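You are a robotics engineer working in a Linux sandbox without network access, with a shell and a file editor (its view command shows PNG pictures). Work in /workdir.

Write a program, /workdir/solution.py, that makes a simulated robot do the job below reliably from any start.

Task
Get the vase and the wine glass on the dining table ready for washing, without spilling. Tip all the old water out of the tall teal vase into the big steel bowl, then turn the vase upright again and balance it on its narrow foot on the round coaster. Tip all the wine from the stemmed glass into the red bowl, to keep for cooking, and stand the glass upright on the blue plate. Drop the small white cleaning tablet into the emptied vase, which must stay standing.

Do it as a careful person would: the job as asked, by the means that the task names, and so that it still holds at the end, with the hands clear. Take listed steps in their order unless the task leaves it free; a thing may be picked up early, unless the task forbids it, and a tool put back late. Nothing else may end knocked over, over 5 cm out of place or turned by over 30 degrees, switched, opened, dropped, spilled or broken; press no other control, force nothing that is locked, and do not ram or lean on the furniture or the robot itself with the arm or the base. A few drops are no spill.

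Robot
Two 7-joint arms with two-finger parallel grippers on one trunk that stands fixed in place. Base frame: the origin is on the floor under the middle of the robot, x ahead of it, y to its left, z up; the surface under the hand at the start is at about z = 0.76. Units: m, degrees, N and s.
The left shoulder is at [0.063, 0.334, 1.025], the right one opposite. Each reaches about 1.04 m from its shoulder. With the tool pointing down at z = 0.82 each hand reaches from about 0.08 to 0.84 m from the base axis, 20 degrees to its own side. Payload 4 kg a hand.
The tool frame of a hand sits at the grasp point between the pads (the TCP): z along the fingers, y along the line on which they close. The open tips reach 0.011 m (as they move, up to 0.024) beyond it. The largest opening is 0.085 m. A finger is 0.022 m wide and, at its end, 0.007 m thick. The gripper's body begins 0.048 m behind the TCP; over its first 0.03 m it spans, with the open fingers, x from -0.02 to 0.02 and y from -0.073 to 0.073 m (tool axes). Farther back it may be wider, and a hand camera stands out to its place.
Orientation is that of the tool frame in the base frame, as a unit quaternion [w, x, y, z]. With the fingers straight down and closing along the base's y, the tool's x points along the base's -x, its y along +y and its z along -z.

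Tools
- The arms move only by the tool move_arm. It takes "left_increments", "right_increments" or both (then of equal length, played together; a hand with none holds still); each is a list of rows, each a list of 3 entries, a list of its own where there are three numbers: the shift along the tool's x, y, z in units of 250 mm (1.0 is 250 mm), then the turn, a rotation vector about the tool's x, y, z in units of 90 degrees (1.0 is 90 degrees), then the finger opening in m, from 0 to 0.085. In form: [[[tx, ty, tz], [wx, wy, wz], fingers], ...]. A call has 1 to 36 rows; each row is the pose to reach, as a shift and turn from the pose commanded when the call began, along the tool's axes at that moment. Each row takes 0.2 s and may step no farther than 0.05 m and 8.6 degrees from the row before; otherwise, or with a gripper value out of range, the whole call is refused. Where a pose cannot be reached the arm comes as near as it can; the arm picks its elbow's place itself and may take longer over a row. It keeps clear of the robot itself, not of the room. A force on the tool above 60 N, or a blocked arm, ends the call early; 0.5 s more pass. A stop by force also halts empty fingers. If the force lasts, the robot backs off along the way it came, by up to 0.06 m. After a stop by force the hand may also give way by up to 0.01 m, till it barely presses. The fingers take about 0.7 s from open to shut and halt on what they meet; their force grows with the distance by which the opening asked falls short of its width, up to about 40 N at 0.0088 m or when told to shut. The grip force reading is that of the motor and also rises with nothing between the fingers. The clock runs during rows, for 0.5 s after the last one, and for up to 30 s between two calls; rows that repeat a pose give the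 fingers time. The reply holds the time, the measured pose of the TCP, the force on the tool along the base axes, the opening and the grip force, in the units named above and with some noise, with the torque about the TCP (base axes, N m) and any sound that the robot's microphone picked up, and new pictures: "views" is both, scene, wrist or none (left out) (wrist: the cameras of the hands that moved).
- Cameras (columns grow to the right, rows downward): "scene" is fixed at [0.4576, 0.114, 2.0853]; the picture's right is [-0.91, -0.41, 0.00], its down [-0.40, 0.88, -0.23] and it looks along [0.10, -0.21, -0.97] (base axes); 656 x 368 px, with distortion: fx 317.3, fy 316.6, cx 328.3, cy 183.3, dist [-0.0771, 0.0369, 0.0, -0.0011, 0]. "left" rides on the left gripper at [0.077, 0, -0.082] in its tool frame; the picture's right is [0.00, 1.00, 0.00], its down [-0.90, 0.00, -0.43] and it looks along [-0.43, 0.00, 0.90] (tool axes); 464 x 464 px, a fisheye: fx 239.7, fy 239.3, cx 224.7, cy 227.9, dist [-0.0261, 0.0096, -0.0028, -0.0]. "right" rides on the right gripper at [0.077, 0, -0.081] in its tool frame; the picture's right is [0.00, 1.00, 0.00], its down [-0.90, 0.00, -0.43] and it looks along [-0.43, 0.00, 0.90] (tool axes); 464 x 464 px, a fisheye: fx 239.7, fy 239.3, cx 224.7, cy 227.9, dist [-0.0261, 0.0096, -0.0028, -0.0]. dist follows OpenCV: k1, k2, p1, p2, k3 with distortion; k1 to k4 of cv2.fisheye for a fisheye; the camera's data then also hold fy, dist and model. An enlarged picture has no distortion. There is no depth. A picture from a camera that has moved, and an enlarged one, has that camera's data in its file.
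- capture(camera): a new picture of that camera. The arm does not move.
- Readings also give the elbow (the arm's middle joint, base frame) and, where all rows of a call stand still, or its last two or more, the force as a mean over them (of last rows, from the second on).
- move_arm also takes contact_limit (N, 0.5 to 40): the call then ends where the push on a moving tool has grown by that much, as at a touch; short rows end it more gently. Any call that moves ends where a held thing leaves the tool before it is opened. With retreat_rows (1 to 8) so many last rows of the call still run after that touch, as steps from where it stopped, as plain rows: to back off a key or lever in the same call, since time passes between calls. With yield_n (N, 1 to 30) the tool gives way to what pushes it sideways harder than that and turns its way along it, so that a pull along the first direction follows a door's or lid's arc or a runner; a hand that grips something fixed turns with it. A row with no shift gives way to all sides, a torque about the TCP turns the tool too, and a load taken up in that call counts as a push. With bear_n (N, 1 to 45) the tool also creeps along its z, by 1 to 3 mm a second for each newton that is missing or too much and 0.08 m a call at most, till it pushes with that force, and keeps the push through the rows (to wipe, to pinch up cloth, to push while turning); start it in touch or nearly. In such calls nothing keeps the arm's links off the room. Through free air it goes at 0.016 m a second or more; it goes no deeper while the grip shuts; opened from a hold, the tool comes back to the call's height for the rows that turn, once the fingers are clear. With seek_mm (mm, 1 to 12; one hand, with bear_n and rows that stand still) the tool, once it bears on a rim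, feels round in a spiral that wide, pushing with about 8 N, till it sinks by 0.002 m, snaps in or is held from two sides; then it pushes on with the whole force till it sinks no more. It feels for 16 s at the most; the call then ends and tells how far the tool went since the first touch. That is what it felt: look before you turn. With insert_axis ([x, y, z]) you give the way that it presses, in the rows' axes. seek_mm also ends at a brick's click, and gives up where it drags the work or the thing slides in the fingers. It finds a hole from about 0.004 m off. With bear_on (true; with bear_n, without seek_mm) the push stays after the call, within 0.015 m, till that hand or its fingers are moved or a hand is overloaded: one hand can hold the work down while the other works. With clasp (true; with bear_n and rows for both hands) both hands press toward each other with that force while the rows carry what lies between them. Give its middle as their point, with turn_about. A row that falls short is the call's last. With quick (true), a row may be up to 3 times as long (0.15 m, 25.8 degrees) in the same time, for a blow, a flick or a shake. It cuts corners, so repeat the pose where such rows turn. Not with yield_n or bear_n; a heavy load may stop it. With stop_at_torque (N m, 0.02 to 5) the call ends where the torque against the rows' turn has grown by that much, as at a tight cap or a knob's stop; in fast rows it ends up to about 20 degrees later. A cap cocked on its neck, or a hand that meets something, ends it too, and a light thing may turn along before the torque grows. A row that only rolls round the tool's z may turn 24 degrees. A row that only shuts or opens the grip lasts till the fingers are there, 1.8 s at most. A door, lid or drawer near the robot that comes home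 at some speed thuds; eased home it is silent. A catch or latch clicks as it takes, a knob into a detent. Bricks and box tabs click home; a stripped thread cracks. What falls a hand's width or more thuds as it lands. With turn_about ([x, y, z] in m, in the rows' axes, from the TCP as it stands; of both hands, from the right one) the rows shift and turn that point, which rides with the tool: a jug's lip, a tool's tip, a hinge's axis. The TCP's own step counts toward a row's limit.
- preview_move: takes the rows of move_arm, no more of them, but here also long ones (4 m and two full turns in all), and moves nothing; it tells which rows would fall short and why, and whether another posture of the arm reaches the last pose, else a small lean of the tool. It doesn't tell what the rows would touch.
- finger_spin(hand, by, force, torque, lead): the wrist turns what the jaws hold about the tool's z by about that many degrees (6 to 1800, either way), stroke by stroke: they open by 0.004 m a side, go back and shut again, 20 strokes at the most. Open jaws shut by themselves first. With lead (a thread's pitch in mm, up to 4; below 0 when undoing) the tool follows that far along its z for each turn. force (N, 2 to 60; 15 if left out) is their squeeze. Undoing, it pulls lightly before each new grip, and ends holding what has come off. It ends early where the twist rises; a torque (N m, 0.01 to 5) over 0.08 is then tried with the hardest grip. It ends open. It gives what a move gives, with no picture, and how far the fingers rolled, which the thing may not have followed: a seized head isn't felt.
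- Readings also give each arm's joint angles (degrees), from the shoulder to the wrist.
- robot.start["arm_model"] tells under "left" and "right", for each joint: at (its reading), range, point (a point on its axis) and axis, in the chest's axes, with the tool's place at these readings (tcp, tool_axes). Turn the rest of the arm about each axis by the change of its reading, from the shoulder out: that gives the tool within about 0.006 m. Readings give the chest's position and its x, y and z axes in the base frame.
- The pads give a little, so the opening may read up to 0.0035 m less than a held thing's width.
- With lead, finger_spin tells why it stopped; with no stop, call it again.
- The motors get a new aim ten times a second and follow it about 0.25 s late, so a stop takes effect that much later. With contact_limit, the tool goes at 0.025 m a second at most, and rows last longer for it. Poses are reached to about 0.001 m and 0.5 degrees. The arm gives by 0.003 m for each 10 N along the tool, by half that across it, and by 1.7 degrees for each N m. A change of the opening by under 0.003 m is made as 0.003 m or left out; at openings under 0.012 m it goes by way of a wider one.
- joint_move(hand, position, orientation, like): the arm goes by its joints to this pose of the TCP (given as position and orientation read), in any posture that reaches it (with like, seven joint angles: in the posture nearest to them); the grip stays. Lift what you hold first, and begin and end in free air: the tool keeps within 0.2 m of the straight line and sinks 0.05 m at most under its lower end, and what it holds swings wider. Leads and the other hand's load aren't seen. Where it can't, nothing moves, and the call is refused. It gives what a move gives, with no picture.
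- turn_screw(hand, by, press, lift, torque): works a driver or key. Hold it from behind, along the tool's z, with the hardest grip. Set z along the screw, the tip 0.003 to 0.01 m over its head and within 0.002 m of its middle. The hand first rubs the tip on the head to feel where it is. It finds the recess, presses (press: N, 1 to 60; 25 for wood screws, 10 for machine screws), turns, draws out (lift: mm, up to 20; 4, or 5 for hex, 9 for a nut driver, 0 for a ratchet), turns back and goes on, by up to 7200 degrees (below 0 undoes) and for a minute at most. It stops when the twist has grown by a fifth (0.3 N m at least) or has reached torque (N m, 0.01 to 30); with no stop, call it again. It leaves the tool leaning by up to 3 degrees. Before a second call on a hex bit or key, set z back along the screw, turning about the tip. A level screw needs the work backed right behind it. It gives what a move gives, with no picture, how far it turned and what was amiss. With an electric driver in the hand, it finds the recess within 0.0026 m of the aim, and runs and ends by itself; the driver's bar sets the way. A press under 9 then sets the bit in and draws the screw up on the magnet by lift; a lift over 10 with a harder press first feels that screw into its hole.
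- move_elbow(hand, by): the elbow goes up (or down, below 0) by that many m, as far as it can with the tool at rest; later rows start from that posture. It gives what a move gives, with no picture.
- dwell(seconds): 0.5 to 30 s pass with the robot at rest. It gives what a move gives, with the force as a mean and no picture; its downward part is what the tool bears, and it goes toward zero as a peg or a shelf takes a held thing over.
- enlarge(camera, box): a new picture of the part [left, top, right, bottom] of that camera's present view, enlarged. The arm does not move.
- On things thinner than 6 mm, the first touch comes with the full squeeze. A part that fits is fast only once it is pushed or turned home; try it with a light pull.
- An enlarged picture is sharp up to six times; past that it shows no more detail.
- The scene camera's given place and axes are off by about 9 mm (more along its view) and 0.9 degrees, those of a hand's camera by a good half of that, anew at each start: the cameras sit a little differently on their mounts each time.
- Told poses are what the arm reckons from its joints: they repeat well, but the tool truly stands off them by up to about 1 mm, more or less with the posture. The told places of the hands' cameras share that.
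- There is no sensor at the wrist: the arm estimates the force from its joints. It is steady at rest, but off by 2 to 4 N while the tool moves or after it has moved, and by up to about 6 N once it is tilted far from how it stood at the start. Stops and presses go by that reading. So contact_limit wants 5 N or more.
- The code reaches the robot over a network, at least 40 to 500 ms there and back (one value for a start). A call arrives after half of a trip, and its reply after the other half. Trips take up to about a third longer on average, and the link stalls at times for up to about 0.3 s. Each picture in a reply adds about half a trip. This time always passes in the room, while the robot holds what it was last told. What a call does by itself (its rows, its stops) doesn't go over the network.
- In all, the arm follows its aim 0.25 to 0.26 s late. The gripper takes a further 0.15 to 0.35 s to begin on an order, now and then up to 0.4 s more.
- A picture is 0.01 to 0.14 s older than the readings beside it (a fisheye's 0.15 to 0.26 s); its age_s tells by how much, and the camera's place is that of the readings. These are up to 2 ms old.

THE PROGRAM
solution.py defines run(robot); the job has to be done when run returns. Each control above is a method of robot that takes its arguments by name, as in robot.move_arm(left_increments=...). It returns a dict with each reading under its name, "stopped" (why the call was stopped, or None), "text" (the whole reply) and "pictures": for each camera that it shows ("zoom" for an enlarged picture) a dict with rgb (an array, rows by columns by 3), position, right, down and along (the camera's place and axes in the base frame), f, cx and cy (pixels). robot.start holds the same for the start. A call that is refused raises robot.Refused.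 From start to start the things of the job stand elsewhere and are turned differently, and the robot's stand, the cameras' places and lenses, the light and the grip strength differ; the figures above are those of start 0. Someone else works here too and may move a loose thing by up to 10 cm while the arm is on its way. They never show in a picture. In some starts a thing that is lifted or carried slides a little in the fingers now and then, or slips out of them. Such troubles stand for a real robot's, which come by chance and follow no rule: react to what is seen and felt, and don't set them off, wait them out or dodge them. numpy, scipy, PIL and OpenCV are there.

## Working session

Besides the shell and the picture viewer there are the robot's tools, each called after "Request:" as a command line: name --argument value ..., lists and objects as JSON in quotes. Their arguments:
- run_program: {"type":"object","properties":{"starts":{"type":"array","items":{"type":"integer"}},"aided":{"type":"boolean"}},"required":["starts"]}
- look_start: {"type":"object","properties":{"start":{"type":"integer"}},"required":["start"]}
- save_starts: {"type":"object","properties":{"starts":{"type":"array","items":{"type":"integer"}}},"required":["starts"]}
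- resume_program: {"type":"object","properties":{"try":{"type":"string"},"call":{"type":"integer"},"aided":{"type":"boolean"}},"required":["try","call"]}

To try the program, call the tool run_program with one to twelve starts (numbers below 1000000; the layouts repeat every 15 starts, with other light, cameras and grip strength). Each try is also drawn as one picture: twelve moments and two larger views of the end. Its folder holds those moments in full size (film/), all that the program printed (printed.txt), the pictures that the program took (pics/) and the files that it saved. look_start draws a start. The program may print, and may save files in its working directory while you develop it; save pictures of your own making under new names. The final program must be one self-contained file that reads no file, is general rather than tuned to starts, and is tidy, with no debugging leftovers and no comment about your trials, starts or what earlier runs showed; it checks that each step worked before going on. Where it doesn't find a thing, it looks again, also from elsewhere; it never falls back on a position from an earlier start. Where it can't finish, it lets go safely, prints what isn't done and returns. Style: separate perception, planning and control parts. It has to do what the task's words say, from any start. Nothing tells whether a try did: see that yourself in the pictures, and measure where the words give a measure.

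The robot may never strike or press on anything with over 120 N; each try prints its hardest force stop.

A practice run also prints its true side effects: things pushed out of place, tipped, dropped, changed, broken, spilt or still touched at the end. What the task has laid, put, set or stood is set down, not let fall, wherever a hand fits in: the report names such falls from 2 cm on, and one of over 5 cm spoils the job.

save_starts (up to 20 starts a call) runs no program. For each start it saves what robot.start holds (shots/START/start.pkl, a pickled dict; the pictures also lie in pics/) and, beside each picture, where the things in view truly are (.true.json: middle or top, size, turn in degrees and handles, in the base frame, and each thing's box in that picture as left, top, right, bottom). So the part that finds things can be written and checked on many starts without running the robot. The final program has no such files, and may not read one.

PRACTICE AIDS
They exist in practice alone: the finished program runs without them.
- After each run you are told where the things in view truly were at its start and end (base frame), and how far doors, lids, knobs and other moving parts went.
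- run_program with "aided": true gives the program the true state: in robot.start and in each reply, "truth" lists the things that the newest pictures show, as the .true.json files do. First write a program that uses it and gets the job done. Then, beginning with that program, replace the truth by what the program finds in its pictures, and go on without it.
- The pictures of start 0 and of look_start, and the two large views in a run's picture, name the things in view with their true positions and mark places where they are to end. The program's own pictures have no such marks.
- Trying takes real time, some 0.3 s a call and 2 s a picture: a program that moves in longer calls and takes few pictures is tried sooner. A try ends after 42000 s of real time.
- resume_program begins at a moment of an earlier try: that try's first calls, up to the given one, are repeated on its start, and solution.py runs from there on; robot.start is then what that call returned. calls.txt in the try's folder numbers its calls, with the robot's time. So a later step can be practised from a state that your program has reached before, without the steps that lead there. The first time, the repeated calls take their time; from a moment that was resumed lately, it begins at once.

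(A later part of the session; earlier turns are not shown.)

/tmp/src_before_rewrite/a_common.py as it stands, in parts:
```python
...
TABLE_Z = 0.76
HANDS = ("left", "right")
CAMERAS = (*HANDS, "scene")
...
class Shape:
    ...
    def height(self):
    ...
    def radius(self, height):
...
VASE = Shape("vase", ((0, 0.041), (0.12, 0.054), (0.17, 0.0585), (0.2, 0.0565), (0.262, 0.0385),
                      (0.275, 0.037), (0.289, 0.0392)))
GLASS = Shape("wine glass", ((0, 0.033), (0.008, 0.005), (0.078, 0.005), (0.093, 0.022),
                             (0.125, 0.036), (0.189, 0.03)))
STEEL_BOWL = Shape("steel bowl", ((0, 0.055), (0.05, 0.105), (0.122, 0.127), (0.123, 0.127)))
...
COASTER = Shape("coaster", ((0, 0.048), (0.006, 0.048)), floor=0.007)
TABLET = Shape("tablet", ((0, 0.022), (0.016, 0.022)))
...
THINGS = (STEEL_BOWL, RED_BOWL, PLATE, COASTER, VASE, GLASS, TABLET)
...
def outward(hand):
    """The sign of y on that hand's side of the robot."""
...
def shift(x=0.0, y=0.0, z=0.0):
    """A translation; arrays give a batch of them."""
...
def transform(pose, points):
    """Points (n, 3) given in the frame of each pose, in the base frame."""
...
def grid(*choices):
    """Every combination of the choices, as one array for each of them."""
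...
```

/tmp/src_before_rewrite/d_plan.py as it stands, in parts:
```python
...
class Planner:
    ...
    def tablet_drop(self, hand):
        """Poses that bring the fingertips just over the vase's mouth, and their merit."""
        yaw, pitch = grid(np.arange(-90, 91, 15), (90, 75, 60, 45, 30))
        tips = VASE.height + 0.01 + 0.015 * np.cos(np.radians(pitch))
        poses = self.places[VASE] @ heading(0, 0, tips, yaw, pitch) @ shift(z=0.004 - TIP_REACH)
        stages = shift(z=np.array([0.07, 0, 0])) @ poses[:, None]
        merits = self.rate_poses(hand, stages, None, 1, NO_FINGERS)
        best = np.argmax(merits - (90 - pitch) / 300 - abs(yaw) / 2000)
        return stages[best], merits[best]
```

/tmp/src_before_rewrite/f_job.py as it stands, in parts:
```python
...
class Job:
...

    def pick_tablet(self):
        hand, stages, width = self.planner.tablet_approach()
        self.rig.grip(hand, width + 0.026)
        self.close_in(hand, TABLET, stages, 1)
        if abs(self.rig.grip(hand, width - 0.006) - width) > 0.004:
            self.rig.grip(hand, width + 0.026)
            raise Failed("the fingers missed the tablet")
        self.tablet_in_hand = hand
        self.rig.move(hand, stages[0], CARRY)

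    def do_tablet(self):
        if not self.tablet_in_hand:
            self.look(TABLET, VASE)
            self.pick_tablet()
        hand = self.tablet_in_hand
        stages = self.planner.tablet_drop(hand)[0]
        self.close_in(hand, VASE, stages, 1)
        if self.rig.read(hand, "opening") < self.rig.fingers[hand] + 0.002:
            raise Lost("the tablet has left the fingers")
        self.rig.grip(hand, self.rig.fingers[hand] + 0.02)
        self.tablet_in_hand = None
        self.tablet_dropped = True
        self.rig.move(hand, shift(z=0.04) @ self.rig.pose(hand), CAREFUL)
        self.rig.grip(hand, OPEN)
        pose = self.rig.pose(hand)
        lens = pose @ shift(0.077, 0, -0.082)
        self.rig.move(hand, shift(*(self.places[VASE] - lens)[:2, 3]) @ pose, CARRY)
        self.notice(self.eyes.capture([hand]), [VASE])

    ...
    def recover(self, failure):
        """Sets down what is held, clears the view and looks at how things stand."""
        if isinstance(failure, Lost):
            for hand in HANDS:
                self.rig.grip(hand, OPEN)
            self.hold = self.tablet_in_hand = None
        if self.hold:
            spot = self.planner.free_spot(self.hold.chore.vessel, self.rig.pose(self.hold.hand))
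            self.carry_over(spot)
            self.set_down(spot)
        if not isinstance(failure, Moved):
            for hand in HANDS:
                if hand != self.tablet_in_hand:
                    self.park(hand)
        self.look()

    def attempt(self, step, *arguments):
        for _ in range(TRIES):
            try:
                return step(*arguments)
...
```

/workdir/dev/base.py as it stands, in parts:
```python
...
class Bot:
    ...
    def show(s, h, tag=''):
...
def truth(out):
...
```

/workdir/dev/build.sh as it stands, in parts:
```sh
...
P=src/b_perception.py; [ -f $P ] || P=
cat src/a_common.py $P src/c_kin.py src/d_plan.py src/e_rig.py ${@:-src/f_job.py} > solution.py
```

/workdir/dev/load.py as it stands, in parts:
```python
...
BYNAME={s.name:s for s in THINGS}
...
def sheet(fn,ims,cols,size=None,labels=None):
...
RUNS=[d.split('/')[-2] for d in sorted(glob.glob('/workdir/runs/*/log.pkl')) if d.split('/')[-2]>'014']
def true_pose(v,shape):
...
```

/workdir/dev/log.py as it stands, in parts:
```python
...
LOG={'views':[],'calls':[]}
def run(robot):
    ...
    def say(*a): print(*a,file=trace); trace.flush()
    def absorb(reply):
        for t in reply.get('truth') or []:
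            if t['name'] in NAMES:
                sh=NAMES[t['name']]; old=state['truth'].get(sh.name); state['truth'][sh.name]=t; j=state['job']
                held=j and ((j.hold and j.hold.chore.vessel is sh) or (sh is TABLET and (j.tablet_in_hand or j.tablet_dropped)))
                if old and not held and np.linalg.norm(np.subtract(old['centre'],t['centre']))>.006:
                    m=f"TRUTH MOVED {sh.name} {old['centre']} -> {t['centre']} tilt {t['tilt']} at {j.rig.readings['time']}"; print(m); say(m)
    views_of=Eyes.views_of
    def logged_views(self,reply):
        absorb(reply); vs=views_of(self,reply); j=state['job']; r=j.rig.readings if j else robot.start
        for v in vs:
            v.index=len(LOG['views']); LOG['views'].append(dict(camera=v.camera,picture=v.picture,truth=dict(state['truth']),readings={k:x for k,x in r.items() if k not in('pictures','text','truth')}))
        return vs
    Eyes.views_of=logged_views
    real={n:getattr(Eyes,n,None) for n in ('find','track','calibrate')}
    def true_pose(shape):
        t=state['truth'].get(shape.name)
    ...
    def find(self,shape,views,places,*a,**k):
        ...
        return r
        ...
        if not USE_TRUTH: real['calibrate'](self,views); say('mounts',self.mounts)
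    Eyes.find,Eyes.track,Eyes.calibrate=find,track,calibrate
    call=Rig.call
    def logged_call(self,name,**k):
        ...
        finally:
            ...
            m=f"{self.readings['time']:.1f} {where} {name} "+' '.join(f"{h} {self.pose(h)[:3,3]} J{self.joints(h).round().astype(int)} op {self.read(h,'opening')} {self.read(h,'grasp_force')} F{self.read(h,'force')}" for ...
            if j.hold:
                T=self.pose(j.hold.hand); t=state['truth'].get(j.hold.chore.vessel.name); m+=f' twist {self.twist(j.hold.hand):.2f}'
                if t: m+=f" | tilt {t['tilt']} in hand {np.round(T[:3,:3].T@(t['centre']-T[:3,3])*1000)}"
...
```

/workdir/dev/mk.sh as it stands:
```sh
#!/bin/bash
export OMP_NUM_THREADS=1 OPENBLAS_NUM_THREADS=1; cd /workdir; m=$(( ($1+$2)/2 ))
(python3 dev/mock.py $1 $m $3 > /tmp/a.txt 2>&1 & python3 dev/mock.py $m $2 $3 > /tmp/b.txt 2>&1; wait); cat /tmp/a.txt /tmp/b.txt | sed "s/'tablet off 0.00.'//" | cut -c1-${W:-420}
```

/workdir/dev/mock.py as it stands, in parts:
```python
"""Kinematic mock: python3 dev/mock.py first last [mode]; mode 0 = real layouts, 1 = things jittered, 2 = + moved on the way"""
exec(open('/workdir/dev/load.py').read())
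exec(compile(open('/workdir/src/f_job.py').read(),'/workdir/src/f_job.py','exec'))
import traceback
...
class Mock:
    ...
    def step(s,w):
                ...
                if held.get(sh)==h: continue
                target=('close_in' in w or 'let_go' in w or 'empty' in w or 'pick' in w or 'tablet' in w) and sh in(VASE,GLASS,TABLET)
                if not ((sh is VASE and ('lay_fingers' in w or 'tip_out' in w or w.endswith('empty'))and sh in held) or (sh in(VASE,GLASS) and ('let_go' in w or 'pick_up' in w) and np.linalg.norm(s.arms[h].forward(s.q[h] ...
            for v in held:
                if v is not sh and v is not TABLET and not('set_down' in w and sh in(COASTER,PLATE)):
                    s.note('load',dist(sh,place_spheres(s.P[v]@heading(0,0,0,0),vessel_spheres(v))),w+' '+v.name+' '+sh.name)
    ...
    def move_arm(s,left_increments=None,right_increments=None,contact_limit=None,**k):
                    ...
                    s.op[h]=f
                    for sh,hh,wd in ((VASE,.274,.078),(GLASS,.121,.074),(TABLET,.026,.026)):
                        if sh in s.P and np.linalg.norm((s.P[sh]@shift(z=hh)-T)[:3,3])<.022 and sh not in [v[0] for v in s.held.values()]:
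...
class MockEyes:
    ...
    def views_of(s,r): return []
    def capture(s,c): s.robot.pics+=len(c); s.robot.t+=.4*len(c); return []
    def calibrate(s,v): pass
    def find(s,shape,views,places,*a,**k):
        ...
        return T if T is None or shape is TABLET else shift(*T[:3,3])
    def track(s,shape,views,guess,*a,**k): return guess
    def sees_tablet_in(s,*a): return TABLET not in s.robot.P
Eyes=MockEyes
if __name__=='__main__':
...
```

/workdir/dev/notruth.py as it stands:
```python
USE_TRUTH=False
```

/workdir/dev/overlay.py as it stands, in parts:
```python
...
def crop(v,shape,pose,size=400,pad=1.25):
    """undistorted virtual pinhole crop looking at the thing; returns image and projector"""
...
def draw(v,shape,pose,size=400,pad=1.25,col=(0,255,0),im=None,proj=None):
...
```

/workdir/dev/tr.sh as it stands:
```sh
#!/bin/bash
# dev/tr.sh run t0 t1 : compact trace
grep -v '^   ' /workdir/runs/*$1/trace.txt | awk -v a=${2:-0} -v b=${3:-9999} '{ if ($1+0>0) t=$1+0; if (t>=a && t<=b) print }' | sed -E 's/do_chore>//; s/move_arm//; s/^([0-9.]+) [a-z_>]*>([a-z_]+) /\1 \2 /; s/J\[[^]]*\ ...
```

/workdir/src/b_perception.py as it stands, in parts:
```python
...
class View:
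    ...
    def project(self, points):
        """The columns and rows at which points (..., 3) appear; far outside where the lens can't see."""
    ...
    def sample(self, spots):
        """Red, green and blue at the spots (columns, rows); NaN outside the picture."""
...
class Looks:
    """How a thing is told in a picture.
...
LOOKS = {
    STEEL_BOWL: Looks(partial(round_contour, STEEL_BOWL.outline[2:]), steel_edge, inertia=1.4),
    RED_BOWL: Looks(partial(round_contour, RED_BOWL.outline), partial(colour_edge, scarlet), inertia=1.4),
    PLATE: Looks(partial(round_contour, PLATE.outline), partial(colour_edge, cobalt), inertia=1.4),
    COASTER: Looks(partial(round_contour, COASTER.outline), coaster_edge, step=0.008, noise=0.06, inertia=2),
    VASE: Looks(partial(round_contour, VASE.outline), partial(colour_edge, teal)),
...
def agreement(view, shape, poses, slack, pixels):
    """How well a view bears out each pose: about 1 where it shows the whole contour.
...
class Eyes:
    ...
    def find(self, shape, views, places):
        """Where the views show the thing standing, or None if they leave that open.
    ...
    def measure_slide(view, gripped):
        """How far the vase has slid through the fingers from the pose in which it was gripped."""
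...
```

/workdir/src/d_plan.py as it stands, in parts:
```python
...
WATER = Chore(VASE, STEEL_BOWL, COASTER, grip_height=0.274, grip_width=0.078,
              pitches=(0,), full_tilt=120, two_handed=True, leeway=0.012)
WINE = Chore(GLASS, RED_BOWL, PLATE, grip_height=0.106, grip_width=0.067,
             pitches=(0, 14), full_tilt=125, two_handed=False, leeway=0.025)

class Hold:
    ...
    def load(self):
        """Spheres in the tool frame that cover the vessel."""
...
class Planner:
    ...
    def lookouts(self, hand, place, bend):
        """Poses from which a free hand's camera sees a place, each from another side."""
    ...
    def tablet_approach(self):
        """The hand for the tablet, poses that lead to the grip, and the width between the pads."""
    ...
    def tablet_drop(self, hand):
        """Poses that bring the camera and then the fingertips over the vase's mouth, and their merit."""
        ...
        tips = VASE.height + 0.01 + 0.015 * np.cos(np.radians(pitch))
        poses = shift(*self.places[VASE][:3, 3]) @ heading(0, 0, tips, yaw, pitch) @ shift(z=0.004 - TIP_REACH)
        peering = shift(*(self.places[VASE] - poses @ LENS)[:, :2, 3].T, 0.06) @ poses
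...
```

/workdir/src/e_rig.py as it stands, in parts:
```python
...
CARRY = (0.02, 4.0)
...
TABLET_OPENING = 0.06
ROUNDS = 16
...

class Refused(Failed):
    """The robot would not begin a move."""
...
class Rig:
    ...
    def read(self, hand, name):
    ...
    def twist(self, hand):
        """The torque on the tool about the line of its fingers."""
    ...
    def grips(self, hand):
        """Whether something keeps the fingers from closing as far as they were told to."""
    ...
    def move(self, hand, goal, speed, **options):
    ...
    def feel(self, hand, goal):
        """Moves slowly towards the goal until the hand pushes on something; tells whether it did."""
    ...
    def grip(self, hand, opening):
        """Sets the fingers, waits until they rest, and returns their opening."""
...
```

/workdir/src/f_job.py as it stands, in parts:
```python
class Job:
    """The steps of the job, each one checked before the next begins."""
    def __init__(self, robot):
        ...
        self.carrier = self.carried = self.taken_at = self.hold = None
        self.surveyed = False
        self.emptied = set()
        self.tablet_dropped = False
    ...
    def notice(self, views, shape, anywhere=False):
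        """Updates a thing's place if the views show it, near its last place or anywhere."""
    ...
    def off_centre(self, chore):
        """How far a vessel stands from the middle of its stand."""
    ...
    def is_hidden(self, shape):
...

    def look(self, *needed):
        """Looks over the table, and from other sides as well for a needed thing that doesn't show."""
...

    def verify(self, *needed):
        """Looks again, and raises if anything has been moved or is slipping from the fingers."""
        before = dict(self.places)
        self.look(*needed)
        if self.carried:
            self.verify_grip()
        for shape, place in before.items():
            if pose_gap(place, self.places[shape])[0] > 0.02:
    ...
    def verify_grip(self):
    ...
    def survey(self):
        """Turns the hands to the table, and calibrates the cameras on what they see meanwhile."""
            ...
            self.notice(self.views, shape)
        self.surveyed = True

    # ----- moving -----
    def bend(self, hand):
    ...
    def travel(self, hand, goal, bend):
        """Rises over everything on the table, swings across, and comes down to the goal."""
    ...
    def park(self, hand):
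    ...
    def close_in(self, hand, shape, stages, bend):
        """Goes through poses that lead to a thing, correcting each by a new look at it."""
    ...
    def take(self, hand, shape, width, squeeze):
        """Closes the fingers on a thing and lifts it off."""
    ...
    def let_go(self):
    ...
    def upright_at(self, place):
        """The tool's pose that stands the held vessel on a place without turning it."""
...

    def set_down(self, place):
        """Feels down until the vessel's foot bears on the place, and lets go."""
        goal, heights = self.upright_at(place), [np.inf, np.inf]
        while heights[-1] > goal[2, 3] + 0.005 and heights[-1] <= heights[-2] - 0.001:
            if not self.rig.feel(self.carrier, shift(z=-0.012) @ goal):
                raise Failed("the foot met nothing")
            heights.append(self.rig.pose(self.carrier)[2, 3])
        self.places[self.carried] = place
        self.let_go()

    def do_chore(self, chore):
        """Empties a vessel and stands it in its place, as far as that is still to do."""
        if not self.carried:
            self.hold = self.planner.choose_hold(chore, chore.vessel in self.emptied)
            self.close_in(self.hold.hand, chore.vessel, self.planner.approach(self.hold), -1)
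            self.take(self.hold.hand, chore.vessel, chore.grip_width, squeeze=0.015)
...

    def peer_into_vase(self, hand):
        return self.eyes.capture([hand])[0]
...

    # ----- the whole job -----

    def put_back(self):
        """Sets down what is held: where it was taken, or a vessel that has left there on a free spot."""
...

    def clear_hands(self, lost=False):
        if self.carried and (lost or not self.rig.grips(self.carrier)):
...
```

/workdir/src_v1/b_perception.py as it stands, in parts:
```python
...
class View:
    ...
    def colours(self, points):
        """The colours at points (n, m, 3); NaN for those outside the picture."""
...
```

```bash
cd /workdir && python3 - <<'EOF'
def sub(fn,a,b):
    s=open(fn).read(); assert s.count(a)==1,(fn,a,s.count(a)); open(fn,'w').write(s.replace(a,b))
def between(fn,a,b,new):
    s=open(fn).read(); i=s.index(a); j=s.index(b,i) if b else len(s); open(fn,'w').write(s[:i]+new+s[j:])
F='src/f_job.py'
sub('src/d_plan.py','poses = shift(*self.places[VASE][:3, 3]) @ heading','poses = self.places[VASE] @ heading')
sub('src/e_rig.py','''class Refused(Failed):''','''class Missing(Failed):
    """A thing does not show from any side."""


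class Refused(Failed):''')
sub(F,"        self.surveyed = False\n","")
sub(F,"        self.surveyed = True\n","")
between(F,"    def look(self","    def verify(self",'''    def look(self):
        self.views, self.seen = self.eyes.capture(CAMERAS), set()
        for shape in THINGS:
            if not self.is_hidden(shape):
                self.notice(self.views, shape)

    def seek(self, *shapes):
        """Looks from other sides, with the free hands, for those things that the last look didn't show."""
        views = list(self.views)
        for shape in (shape for shape in shapes if shape not in self.seen):
            for hand in (hand for hand in HANDS if hand != self.carrier):
                aim = self.places.get(shape, shift(0.6, 0.2 * outward(hand), TABLE_Z))
                for pose in self.planner.lookouts(hand, aim, self.bend(hand)):
                    if shape not in self.seen:
                        self.travel(hand, pose, self.bend(hand))
                        views += self.eyes.capture([hand])
                        self.notice(views, shape)
                self.park(hand)
            if shape not in self.seen and not self.notice(views, shape, anywhere=True):
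                raise Missing(f"found no {shape.name}")

''')
sub(F,'''        self.look(*needed)
        if self.carried:
            self.verify_grip()
''','''        self.look()
        if self.carried:
            self.verify_grip()
        self.seek(*needed)
''')
between(F,"    def set_down(self","    def do_chore",'''    def set_down(self, place):
        """Feels down until the vessel's foot bears on the place, and lets go.

        A touch that comes too early only counts if it comes three times at the same height.
        """
        goal, heights = self.upright_at(place), [np.inf, np.inf]
        while self.rig.feel(self.carrier, shift(z=-0.01) @ goal):
            heights.append(self.rig.pose(self.carrier)[2, 3])
            if heights[-1] < goal[2, 3] + 0.004 or heights[-3] - heights[-1] < 0.002:
                break
        self.places[self.carried] = place
        self.let_go()

''')
sub(F,'''        if not self.carried:
            self.hold =''','''        if not self.carried:
            self.seek(chore.vessel, *{chore.bowl, chore.stand} - set(self.places))
            self.hold =''')
between(F,"    def peer_into_vase","    # ----- the whole job",'''    def pick_tablet(self):
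        self.seek(TABLET)
        hand, stages, width = self.planner.tablet_approach()
        self.rig.grip(hand, TABLET_OPENING)
        self.close_in(hand, TABLET, stages, 1)
        self.take(hand, TABLET, width, squeeze=0.007)
        self.rig.move(hand, stages[0], CARRY)
        self.verify(VASE)

    def do_tablet(self):
        """Drops the tablet into the vase. If it isn't seen to land there, it is looked for on the table."""
        if not self.carried:
            self.pick_tablet()
        hand = self.carrier
        stages = self.planner.tablet_drop(hand)[0]
        self.travel(hand, stages[0], 1)
        before, = self.eyes.capture([hand])
        self.close_in(hand, VASE, stages, 1)
        self.verify_grip()
        self.let_go()
        self.tablet_dropped = True
        self.rig.move(hand, stages[0], CARRY)
        after, = self.eyes.capture([hand])
        if not self.eyes.sees_tablet_land(before, after, self.places[VASE]):
            self.park(hand)
            self.tablet_dropped = not self.notice([after, *self.eyes.capture(CAMERAS)], TABLET, anywhere=True)

''')
between(F,"    def clear_hands",None,'''    def clear_hands(self, failure):
        if self.carried and (isinstance(failure, Lost) or not self.rig.grips(self.carrier)):
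            self.let_go()
        elif self.carried:
            self.put_back()
        for hand in HANDS:
            self.park(hand)

    def take_stock(self, failure):
        """Looks at how things stand, with the hands clear unless a thing has merely been moved."""
        if not self.places:
            self.survey()
            return
        if not isinstance(failure, Moved):
            self.clear_hands(failure)
        self.look()
        self.seek(*self.emptied - {self.carried})
        if self.is_hidden(COASTER):
            self.notice(self.views, COASTER, anywhere=True)

    def to_do(self):
        """What is not done yet, in the task's order: the thing to handle, and the step in words."""
        steps = []
        for chore in (WATER, WINE):
            if chore.vessel not in self.emptied:
                steps.append((chore.vessel, f"tipping the {chore.vessel.name} out into the {chore.bowl.name}"))
            if self.off_centre(chore) > chore.leeway or chore.vessel not in self.seen:
                steps.append((chore.vessel, f"standing the {chore.vessel.name} on the {chore.stand.name}"))
        if not self.tablet_dropped:
            steps.append((TABLET, "dropping the tablet into the vase"))
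        return steps

    def run(self):
        handlers = {VASE: partial(self.do_chore, WATER), GLASS: partial(self.do_chore, WINE), TABLET: self.do_tablet}
        failure = None
        for _ in range(ROUNDS):
            try:
                self.take_stock(failure)
                if not self.to_do():
                    print("The job is done.")
                    return
                handlers[self.carried or self.to_do()[0][0]]()
                failure = None
            except Failed as error:
                print(f"A step did not work: {error}")
                if isinstance(error, Missing) and isinstance(failure, Missing):
                    break
                failure = error
        self.give_up(failure)

    def give_up(self, failure):
        for _ in range(3):
            try:
                self.clear_hands(failure)
                self.look()
                break
            except Failed as error:
                print(f"The hands are not clear yet: {error}")
                failure = error
        for _, step in self.to_do():
            print(f"Not done: {step}")


def run(robot):
    Job(robot).run()
''')
L='dev/log.py'
sub(L,"held=j and ((j.hold and j.hold.chore.vessel is sh) or (sh is TABLET and (j.tablet_in_hand or j.tablet_dropped)))","held=j and (j.carried is sh or (sh is TABLET and j.emptied=={VASE,GLASS}))")
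sub(L,"('find','track','calibrate')","('find','measure_slide','sees_tablet_land','calibrate')")
between(L,"    def track(","    def calibrate(",'''    def measure_slide(self,view,gripped):
        r=real['measure_slide'](view,gripped); t=state['truth'].get('vase')
        LOG['calls'].append(('slide','vase',[view.index],gripped,r))
        say('   slide',view.index,round(r,3),'' if not t else f"true {.145-(np.linalg.inv(gripped)@[*t['centre'],1])[2]:.3f}")
        return r
    def sees_tablet_land(self,before,after,vase):
        r=real['sees_tablet_land'](before,after,vase); LOG['calls'].append(('land','vase',[before.index,after.index],vase,r)); print('tablet seen to land',r)
        return r
''')
sub(L,"Eyes.find,Eyes.track,Eyes.calibrate=find,track,calibrate","Eyes.find,Eyes.measure_slide,Eyes.sees_tablet_land,Eyes.calibrate=find,measure_slide,sees_tablet_land,calibrate")
sub(L,"""            if j.hold:
                T=self.pose(j.hold.hand); t=state['truth'].get(j.hold.chore.vessel.name); m+=f' twist {self.twist(j.hold.hand):.2f}'""","""            if j.carried:
                T=self.pose(j.carrier); t=state['truth'].get(j.carried.name); m+=f' twist {self.twist(j.carrier):.2f}'""")
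sub(L,"        for v in vs:\n","        if not hasattr(self,'lenses'): return vs\n        for v in vs:\n")
M='dev/mock.py'
sub(M,"(GLASS,.121,.074)","(GLASS,.106,.0667)")
between(M,"    def capture(s,c)","    def calibrate","    def capture(s,c): s.robot.pics+=len(c); s.robot.t+=.4*len(c); return [None]*len(c)\n")
between(M,"    def track(","Eyes=MockEyes","    def measure_slide(s,*a): return 0.\n    def sees_tablet_land(s,*a): return TABLET not in s.robot.P\n")
s=open(M).read().replace("'pick_up' in w","'take' in w or 'close_in' in w").replace("or 'pick' in w or","or 'pick' in w or w=='take' or"); open(M,'w').write(s)
EOF
dev/mk.sh 0 16 0
```

```text
The job is done.
0 t 331 calls 92 pics 97 cpu 8 vase tilt 120 h 0.10/0.09/0.08 off 0.073 wine tilt 125 h 0.11/0.09/0.07 off 0.021 {'load': (0.002, 'lower wine glass blue plate', 240)} []
The job is done.
1 t 337 calls 92 pics 97 cpu 9 vase tilt 120 h 0.10/0.09/0.08 off 0.052 wine tilt 125 h 0.11/0.09/0.07 off 0.021 {'load': (0.002, 'lower wine glass blue plate', 246)} []
The job is done.
2 t 341 calls 92 pics 97 cpu 9 vase tilt 120 h 0.10/0.09/0.08 off 0.053 wine tilt 125 h 0.11/0.09/0.07 off 0.021 {'load': (0.002, 'lower wine glass blue plate', 250)} []
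The job is done.
3 t 332 calls 92 pics 97 cpu 8 vase tilt 120 h 0.09/0.09/0.08 off 0.071 wine tilt 125 h 0.11/0.09/0.07 off 0.021 {'load': (0.002, 'lower wine glass blue plate', 243)} []
The job is done.
4 t 348 calls 92 pics 97 cpu 9 vase tilt 120 h 0.10/0.09/0.08 off 0.052 wine tilt 125 h 0.11/0.09/0.07 off 0.021 {'load': (0.002, 'lower wine glass blue plate', 259)} []
The job is done.
5 t 333 calls 91 pics 97 cpu 9 vase tilt 120 h 0.10/0.09/0.08 off 0.053 wine tilt 125 h 0.11/0.09/0.07 off 0.021 {'load': (0.002, 'lower wine glass blue plate', 244)} []
The job is done.
6 t 349 calls 94 pics 97 cpu 9 vase tilt 120 h 0.09/0.09/0.08 off 0.071 wine tilt 125 h 0.11/0.09/0.07 off 0.021 {'load': (0.002, 'lower wine glass blue plate', 258)} []
The job is done.
7 t 332 calls 90 pics 97 cpu 9 vase tilt 120 h 0.10/0.09/0.08 off 0.052 wine tilt 125 h 0.13/0.10/0.07 off 0.021 {'load': (0.002, 'lower wine glass blue plate', 241)} []
The job is done.
8 t 381 calls 95 pics 97 cpu 8 vase tilt 120 h 0.09/0.09/0.08 off 0.071 wine tilt 125 h 0.13/0.10/0.07 off 0.021 {'load': (0.002, 'lower wine glass blue plate', 274)} []
The job is done.
9 t 331 calls 90 pics 97 cpu 8 vase tilt 120 h 0.10/0.09/0.08 off 0.052 wine tilt 125 h 0.14/0.10/0.07 off 0.021 {'load': (0.002, 'lower wine glass blue plate', 240)} []
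The job is done.
10 t 342 calls 91 pics 97 cpu 9 vase tilt 120 h 0.11/0.09/0.08 off 0.071 wine tilt 125 h 0.11/0.09/0.07 off 0.021 {'load': (0.002, 'lower wine glass blue plate', 252)} []
The job is done.
11 t 353 calls 92 pics 97 cpu 9 vase tilt 120 h 0.09/0.09/0.08 off 0.071 wine tilt 125 h 0.11/0.09/0.07 off 0.021 {'load': (0.002, 'lower wine glass blue plate', 264)} []
The job is done.
12 t 340 calls 92 pics 97 cpu 8 vase tilt 120 h 0.20/0.15/0.09 off 0.052 wine tilt 125 h 0.11/0.09/0.07 off 0.021 {'load': (0.002, 'lower wine glass blue plate', 249)} []
The job is done.
13 t 343 calls 91 pics 97 cpu 9 vase tilt 120 h 0.10/0.09/0.08 off 0.052 wine tilt 125 h 0.11/0.09/0.07 off 0.021 {'load': (0.002, 'lower wine glass blue plate', 254)} []
The job is done.
14 t 344 calls 92 pics 97 cpu 9 vase tilt 120 h 0.10/0.09/0.08 off 0.052 wine tilt 125 h 0.11/0.09/0.07 off 0.021 {'load': (0.002, 'lower wine glass blue plate', 257)} []
The job is done.
15 t 334 calls 92 pics 97 cpu 9 vase tilt 120 h 0.10/0.09/0.08 off 0.073 wine tilt 125 h 0.11/0.09/0.07 off 0.021 {'load': (0.002, 'lower wine glass blue plate', 243)} []
```

```bash
cd /workdir && sed -i "s/not('set_down' in w and sh in(COASTER,PLATE))/not(('set_down' in w or 'lower' in w) and sh in(COASTER,PLATE))/" dev/mock.py && sed -i "s/cat \/tmp\/a.txt \/tmp\/b.txt |/cat \/tmp\/a.txt \/tmp\/b.txt | grep -v 'job is done' |/" dev/mk.sh && dev/build.sh src/f_job.py dev/log.py dev/notruth.py && python3 -c "import solution"
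```

```text
(no output)
```

Request:
run_program --starts '[7]' --aided true

```text
start 7: the program ran to its end; ended at 327 s after 182 calls; force stops 0; side effects: none; picture: runs/020_start7/film.png
truly, at the start (base frame, m): tall vase middle [0.497, 0.257, 0.905], turned 140.0 degrees; steel mixing bowl middle [0.742, -0.134, 0.822], turned -87.0 degrees; coaster middle [0.409, -0.091, 0.763], turned -107.0 degrees; wine glass middle [0.466, -0.219, 0.855], turned -151.0 degrees; popcorn bowl middle [0.762, -0.451, 0.806], turned -92.0 degrees; waffle plate middle [0.442, -0.421, 0.773], turned -103.0 degrees; dishwasher tablet middle [0.645, 0.185, 0.768], turned 160.0 degrees
truly, at the end (base frame, m): tall vase middle [0.409, -0.092, 0.912], turned -155.0 degrees; steel mixing bowl middle [0.742, -0.134, 0.822], turned -87.0 degrees; coaster middle [0.409, -0.091, 0.763], turned -107.0 degrees; wine glass middle [0.445, -0.417, 0.86], turned -176.0 degrees; popcorn bowl middle [0.762, -0.451, 0.806], turned -92.0 degrees; waffle plate middle [0.442, -0.421, 0.773], turned -103.0 degrees
tablet seen to land True
The job is done.
```

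View /workdir/runs/020_start7/film.png

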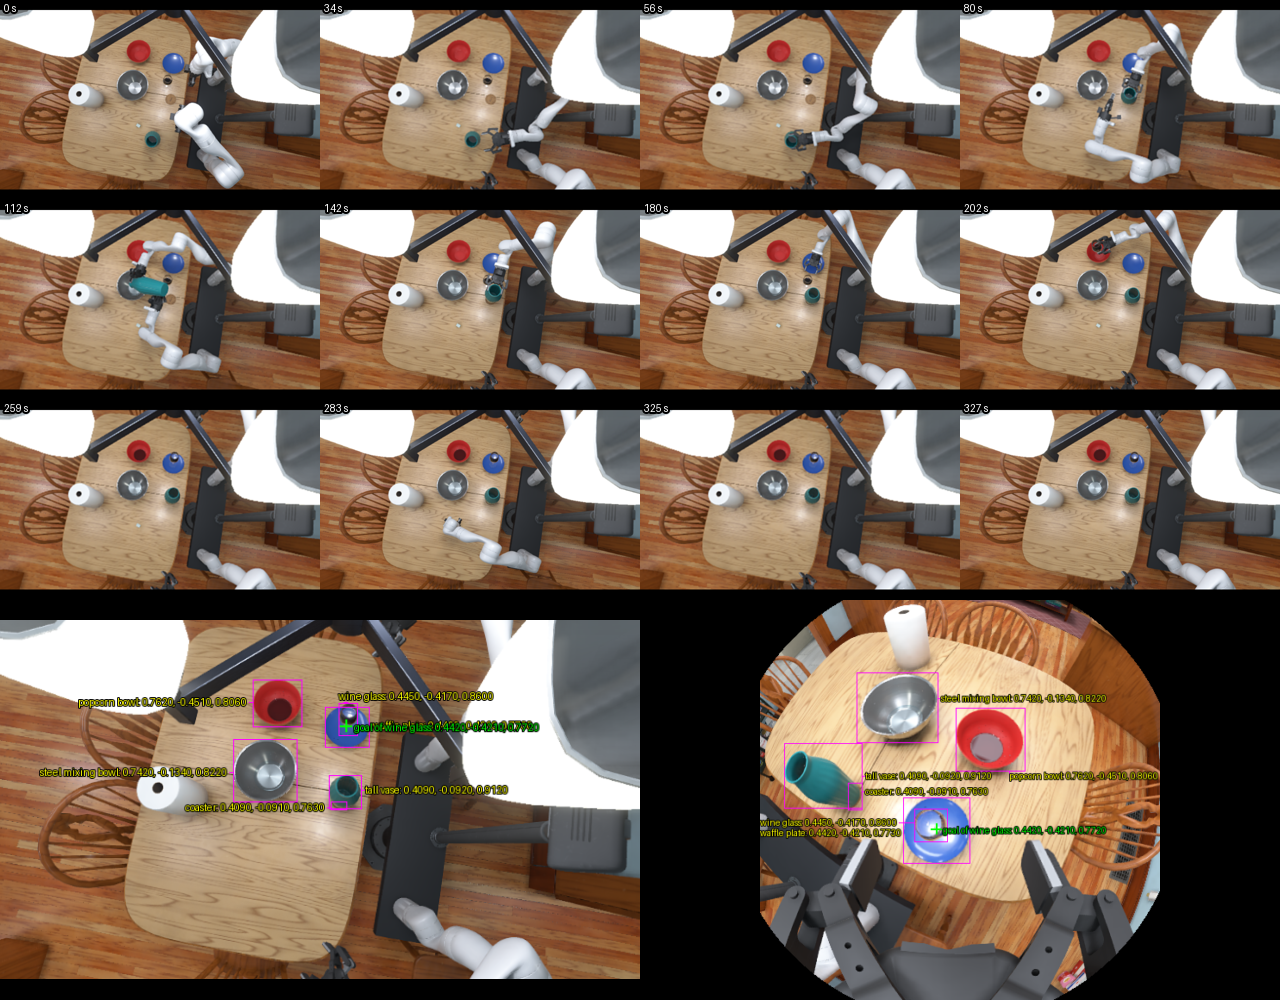

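```bash
cd /workdir; W=170 dev/tr.sh 020_start7 160 260; grep -E '^   (slide|find.*None)' runs/020_start7/trace.txt | tr '\n' ';' | cut -c1-1200
```

```text
162.0 travel joint_move right [ 0.42 -0.49 1.29] op 0.0852 0.0 F[ 1.7 1 -0.8]
169.6 travel joint_move right [ 0.452 -0.3 1.18 ] op 0.0852 0.0 F[1.2 0.8 0.5]
171.9 travel right [ 0.453 -0.297 1.019] op 0.0852 0.0 F[0.4 0.1 0.6]
179.3 close_in right [ 0.455 -0.301 0.886] op 0.0852 0.1 F[ 0.4 0.6 -1.2]
182.8 close_in right [ 0.458 -0.269 0.879] op 0.0852 0.1 F[ 1.1 -0.4 1.2]
186.8 close_in right [ 0.466 -0.224 0.866] op 0.0852 0.1 F[-0.1 1.2 -1.1]
189.3 close_in right [ 0.465 -0.223 0.866] op 0.0852 0.0 F[ 1.8 -0.4 -1 ]
191.2 take right [ 0.465 -0.223 0.866] op 0.0679 37.8 F[ 1.2 -0.7 0.2] twist -0.16 | tilt 0 in hand [-9 0 7.]
193.1 take right [ 0.466 -0.224 0.886] op 0.0679 37.9 F[ 0.9 2.6 -2.2] twist -0.08 | tilt 0 in hand [-9 0 7.]
200.3 carry right [ 0.736 -0.409 0.985] op 0.0679 38.0 F[ 2.9 1.5 -0.3] twist -0.18 | tilt 0 in hand [-9 -1 7.]
201.8 carry right [ 0.737 -0.406 0.986] op 0.0679 38.1 F[ 2.3 1.7 -1.7] twist -0.16 | tilt 0 in hand [-9 0 7.]
206.6 tip_out right [ 0.71 -0.361 0.969] op 0.0679 37.4 F[ 2.1 2.2 -1.7] twist -0.25 | tilt 50 in hand [-10 -0 7.]
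212.7 tip_out right [ 0.71 -0.36 0.962] op 0.0679 38.8 F[ 2 1.1 -0.6] twist -0.16 | tilt 87 in hand [-10 -1 7.]
217.8 tip_out right [ 0.727 -0.389 0.974] op 0.0679 37.3 F[ 2.3 1.3 -1.8] twist -0.16 | tilt 125 in hand [-10 -0 7.]
222.4 tip_out dwell twist -0.19 | tilt 124 in hand [-10 -0 7.]
230.1 tip_out right [ 0.737 -0.406 0.986] op 0.0679 37.9 F[ 2 2.2 -1.4] twist -0.16 | tilt 0 in hand [-9 -0 7.]
236.1 carry right [ 0.442 -0.423 0.972] op 0.0679 37.7 F[ 2.5 0.6 -0.8] twist -0.34 | tilt 0 in hand [-9 0 7.]
237.5 carry right [ 0.442 -0.422 0.97 ] op 0.0679 38.1 F[ 0.3 1.7 -1.5] twist -0.33 | tilt 0 in hand [-9 0 7.]
241.9 lower right [ 0.442 -0.422 0.897] op 0.0679 38.0 F[ 2.6 -0.6 -0.1] twist -0.36 | tilt 0 in hand [-9 1 7.]
 !! stopped in row 18 (right hand): the force on the tool changed by as much as was asked
247.2 set_down right [ 0.443 -0.42 0.87 ] op 0.0667 37.6 F[ 2.5 1.4 -2.1] twist -0.31 | tilt 0 in hand [-8 0 7.]
249.0 let_go right [ 0.443 -0.42 0.871] op 0.0847 0.0 F[ 2.1 1.2 -1.2]
252.1 let_go right [ 0.406 -0.471 0.885] op 0.0847 0.1 F[2.8 1.4 0.9]
255.2 travel right [ 0.407 -0.472 1.181] op 0.0847 0.0 F[2.1 1.6 0.3]
259.1 travel joint_move right [ 0.42 -0.49 1.29] op 0.0847 0.0 F[1.2 0.7 0 ]
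   slide 21 -0.001 true -0.000;   find coaster [23, 24, 25] None ;   find wine glass [23, 24, 25] None ;   slide 24 -0.001 true -0.001;   find coaster [26, 27, 28] None ;   find wine glass [26, 27, 28] None ;   slide 27 -0.001 true -0.000;   find coaster [29, 30, 31] None ;   slide 30 -0.001 true -0.001;   find wine glass [32, 33, 34] None ;   slide 33 0.0 true -0.001;   slide 36 -0.001 true -0.001;   find coaster [38, 39, 40] None ;   slide 39 -0.001 true -0.001;   find coaster [41, 42, 43] None ;   find coaster [74, 75, 76] None ;   find coaster [97, 98, 99] None ;
```

```bash
cd /workdir && cat > dev/errs.sh <<'EOF'
#!/bin/bash
# dev/errs.sh run : per thing, the sequence of distinct errors (mm)
for t in "steel bowl" "red bowl" "blue plate" coaster vase "wine glass" tablet; do echo -n "${t:0:6}: "; grep "find $t " /workdir/runs/*$1/trace.txt | grep err | sed -E 's/.*find [a-z ]+ \[([0-9]+).*err \[ *([-0-9.]+) +([-0-9.]+).*/\1 \2 \3/' | awk '{k=sprintf("%.0f,%.0f",$2,$3); if (k!=p) printf "%s:(%s) ",$1,k; p=k} END {print ""}' | sed 's/-0,/0,/g; s/,-0)/,0)/g'; done
EOF
chmod +x dev/errs.sh; dev/errs.sh 020_start7
cat > dev/land.py <<'EOF'
exec(open('/workdir/dev/overlay.py').read())
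ims=[];lab=[]
for run in sys.argv[1:]:
    vs,calls,eyes=load(run)
    for kind,name,idx,vase,res in calls:
        if kind!='land': continue
        span = np.arange(-0.04, 0.041, 0.002)
        bottom = transform(vase, np.transpose(grid(span, span, TABLET.height))).reshape(len(span), -1, 3)
        first, second = (np.log(vs[i].sample(vs[i].project(bottom))[0] + 20) for i in idx)
        change = ndimage.median_filter(second - first, 7)
        ims+=[vs[i].colours(bottom) for i in idx]+[128+100*change]; lab+=[run[4:],'after',f'{change.max()-np.median(change):.2f} {change.min()-np.median(change):.2f}']
sheet('/tmp/land.png',ims,9,120,lab); print(lab[2::3])
EOF
python3 dev/land.py 020_start7
cat > /tmp/g.py <<'EOF'
exec(open('/workdir/dev/overlay.py').read())
vs,calls,eyes=load('020_start7'); ims=[];lab=[]
for kind,name,idx,before,res in calls:
    if kind=='find' and name=='wine glass' and 43<idx[0]<56:
        v=vs[idx[1]]; tp=true_pose(v,GLASS); im,proj=crop(v,GLASS,tp,300); draw(v,GLASS,tp,im=im,proj=proj); draw(v,GLASS,res,im=im,proj=proj,col=(255,0,255)); ims.append(im); lab.append(idx[1])
ims+=[cv2.imread('/tmp/land.png')[:,:360,::-1]]; lab+=['']
sheet('/tmp/g.png',ims,5,300,lab)
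EOF
python3 /tmp/g.py
```

```text
steel : 0:(1,-1) 29:(-1,2) 77:(2,-2) 
red bo: 0:(-1,-1) 62:(-2,-1) 
blue p: 0:(-1,0) 47:(-1,-3) 71:(0,1) 
coaste: 0:(0,-1) 
vase: 0:(1,1) 8:(-1,-1) 11:(2,0) 14:(0,0) 17:(0,-1) 41:(0,0) 44:(-1,-1) 47:(-1,-3) 53:(-2,-4) 77:(0,-1) 
wine g: 0:(0,-1) 44:(1,-2) 47:(0,-4) 50:(0,-7) 53:(-1,-6) 74:(-2,-1) 90:(0,-4) 97:(-1,-1) 
tablet: 0:(2,0) 26:(6,-2) 29:(0,-3) 32:(2,-2) 77:(-1,0) 80:(-1,0) 83:(-1,0) 
['0.59 -0.45']
```

View /tmp/g.png

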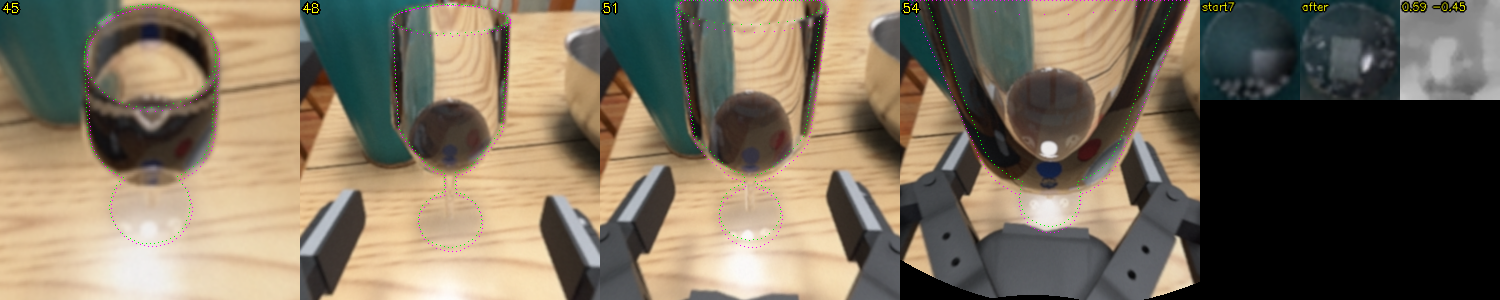

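```bash
cd /workdir && cat > dev/fitg.py <<'EOF'
exec(open('/workdir/dev/overlay.py').read())
data=[]
for run in RUNS:
    vs,calls,eyes=load(run)
    for kind,name,idx,before,res in calls:
        if kind=='find' and name=='wine glass':
            for i in idx:
                v=vs[i]; tp=true_pose(v,GLASS); d=np.linalg.norm(v.pose[:3,3]-(tp@shift(z=.12))[:3,3])
                if d<.3 and v.truth[name]['tilt']<1 and tp[2,3]<.762: data.append((v,tp,d))
print(len(data))
H=[.078,.087,.1,.115,.135,.16,.189]
def score(R,top=.189):
    LOOKS[GLASS]=Looks(partial(round_contour,tuple(zip(H[:-1]+[top],R))),glass_edge,step=.006,noise=.06)
    return np.mean([agreement(v,GLASS,tp[None],.0007,1.)[0]**.5 for v,tp,d in data])
R=np.array([GLASS.radius(h) for h in H]); top=.189; best=score(R); print(R*1000,best)
for step in (.002,.001,.001,.0005,.0005,.00025):
    for i in range(1,len(H)):
        for sg in (1,-1):
            while True:
                Q=R.copy(); Q[i]+=sg*step; s=score(Q,top)
                if s>best: R,best=Q,s
                else: break
    for sg in(1,-1):
        s=score(R,top+sg*step)
        if s>best: top,best=top+sg*step,s
    print(R*1000,top,best)
EOF
python3 dev/fitg.py
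python3 - <<'EOF'
exec(open('/workdir/dev/overlay.py').read())
vs,calls,eyes=load('020_start7')
kind,name,idx,vase,res=[c for c in calls if c[0]=='land'][0]
span=np.arange(-.045,.045,.0003); b=transform(vase, np.transpose(grid(span, span, .016))).reshape(len(span), -1, 3)
sheet('/tmp/v.png',[vs[i].colours(b)*2 for i in idx],2,300); print(vs[idx[0]].truth['vase'])
EOF
```

```text
55
[ 5.    15.2   25.062 31.625 35.062 32.719 30.   ] 0.19741364
[ 5.    15.2   25.062 33.625 37.062 34.719 30.   ] 0.189 0.30709115
[ 5.    17.2   25.062 33.625 37.062 34.719 30.   ] 0.189 0.3085681
[ 5.    17.2   25.062 33.625 37.062 34.719 30.   ] 0.189 0.3085681
[ 5.    17.7   25.062 33.625 37.062 34.719 30.   ] 0.189 0.30882606
[ 5.    17.7   25.062 33.625 37.062 34.719 30.   ] 0.189 0.30882606
[ 5.    17.7   25.062 33.875 37.062 34.719 30.25 ] 0.189 0.3109662
{'name': 'tall vase', 'centre': [0.409, -0.092, 0.912], 'size': [0.119, 0.122, 0.29], 'yaw': -155.0, 'tilt': 0, 'foot_top_z': [0.767, 1.057]}
```

View /tmp/v.png

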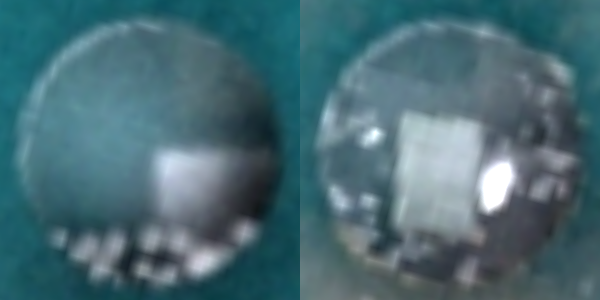

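```bash
cd /workdir && python3 - <<'EOF'
def sub(fn,a,b):
    s=open(fn).read(); assert s.count(a)==1,(fn,a,s.count(a)); open(fn,'w').write(s.replace(a,b))
sub('src/a_common.py','''(0.078, 0.005), (0.093, 0.022),
                             (0.125, 0.036), (0.189, 0.03)))''','''(0.078, 0.005), (0.087, 0.0177),
                             (0.115, 0.0338), (0.135, 0.037), (0.16, 0.0347), (0.189, 0.0303)))''')
exec(open('/workdir/dev/overlay.py').read())
vs,calls,eyes=load('020_start7')
sheet('/tmp/v.png',[vs[i].rgb for i in (57,63,66,69,30,29)],3,400,[57,63,66,69,30,29])
for kind,name,idx,before,res in calls:
    if kind=='find' and name=='wine glass' and 40<idx[0]<56:
        r=eyes.find(GLASS,[vs[i] for i in idx],{BYNAME[k]:p for k,p in before.items()}); print(idx,((r-true_pose(vs[idx[0]],GLASS))[:2,3]*1000).round(1))
EOF
sed -i 's/full_tilt=120, two/full_tilt=135, two/; s/full_tilt=125, two/full_tilt=140, two/' src/d_plan.py; dev/mk.sh 0 16 0
```

```text
[41, 42, 43] [ 0. -1.]
[44, 45, 46] [ 0.8 -0.8]
[47, 48, 49] [ 0.  -1.4]
[50, 51, 52] [ 1.1 -1.3]
[53, 54, 55] [ 0.2 -3.9]
0 t 353 calls 95 pics 97 cpu 8 vase tilt 135 h 0.13/0.10/0.10 off 0.098 wine tilt 140 h 0.11/0.09/0.07 off 0.021 {} []
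1 t 345 calls 94 pics 97 cpu 8 vase tilt 135 h 0.11/0.09/0.09 off 0.079 wine tilt 140 h 0.13/0.10/0.08 off 0.021 {} []
2 t 351 calls 94 pics 97 cpu 8 vase tilt 135 h 0.11/0.09/0.09 off 0.098 wine tilt 140 h 0.11/0.09/0.07 off 0.021 {} []
3 t 341 calls 94 pics 97 cpu 8 vase tilt 135 h 0.12/0.09/0.09 off 0.079 wine tilt 140 h 0.11/0.09/0.07 off 0.021 {} []
4 t 356 calls 94 pics 97 cpu 8 vase tilt 135 h 0.10/0.09/0.09 off 0.098 wine tilt 140 h 0.11/0.09/0.07 off 0.021 {} []
5 t 343 calls 93 pics 97 cpu 8 vase tilt 135 h 0.11/0.09/0.09 off 0.098 wine tilt 140 h 0.11/0.09/0.07 off 0.021 {} []
6 t 357 calls 96 pics 97 cpu 8 vase tilt 135 h 0.10/0.09/0.09 off 0.079 wine tilt 140 h 0.11/0.09/0.07 off 0.021 {} []
7 t 343 calls 93 pics 97 cpu 8 vase tilt 135 h 0.11/0.09/0.09 off 0.098 wine tilt 140 h 0.11/0.09/0.07 off 0.021 {} []
8 t 366 calls 94 pics 97 cpu 8 vase tilt 135 h 0.10/0.09/0.09 off 0.079 wine tilt 140 h 0.11/0.09/0.07 off 0.021 {} []
9 t 341 calls 93 pics 97 cpu 8 vase tilt 135 h 0.12/0.09/0.09 off 0.098 wine tilt 140 h 0.11/0.09/0.07 off 0.021 {} []
10 t 349 calls 93 pics 97 cpu 8 vase tilt 135 h 0.13/0.12/0.12 off 0.098 wine tilt 140 h 0.11/0.09/0.07 off 0.021 {} []
11 t 359 calls 94 pics 97 cpu 8 vase tilt 135 h 0.10/0.09/0.09 off 0.079 wine tilt 140 h 0.11/0.09/0.07 off 0.021 {} []
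12 t 341 calls 93 pics 97 cpu 8 vase tilt 135 h 0.19/0.13/0.09 off 0.098 wine tilt 140 h 0.16/0.12/0.08 off 0.021 {} []
13 t 350 calls 93 pics 97 cpu 8 vase tilt 135 h 0.09/0.09/0.09 off 0.098 wine tilt 140 h 0.11/0.09/0.07 off 0.021 {} []
14 t 335 calls 92 pics 97 cpu 8 vase tilt 135 h 0.10/0.09/0.09 off 0.079 wine tilt 140 h 0.11/0.09/0.07 off 0.021 {} []
15 t 357 calls 95 pics 97 cpu 8 vase tilt 135 h 0.13/0.10/0.10 off 0.098 wine tilt 140 h 0.11/0.09/0.07 off 0.021 {} []
```

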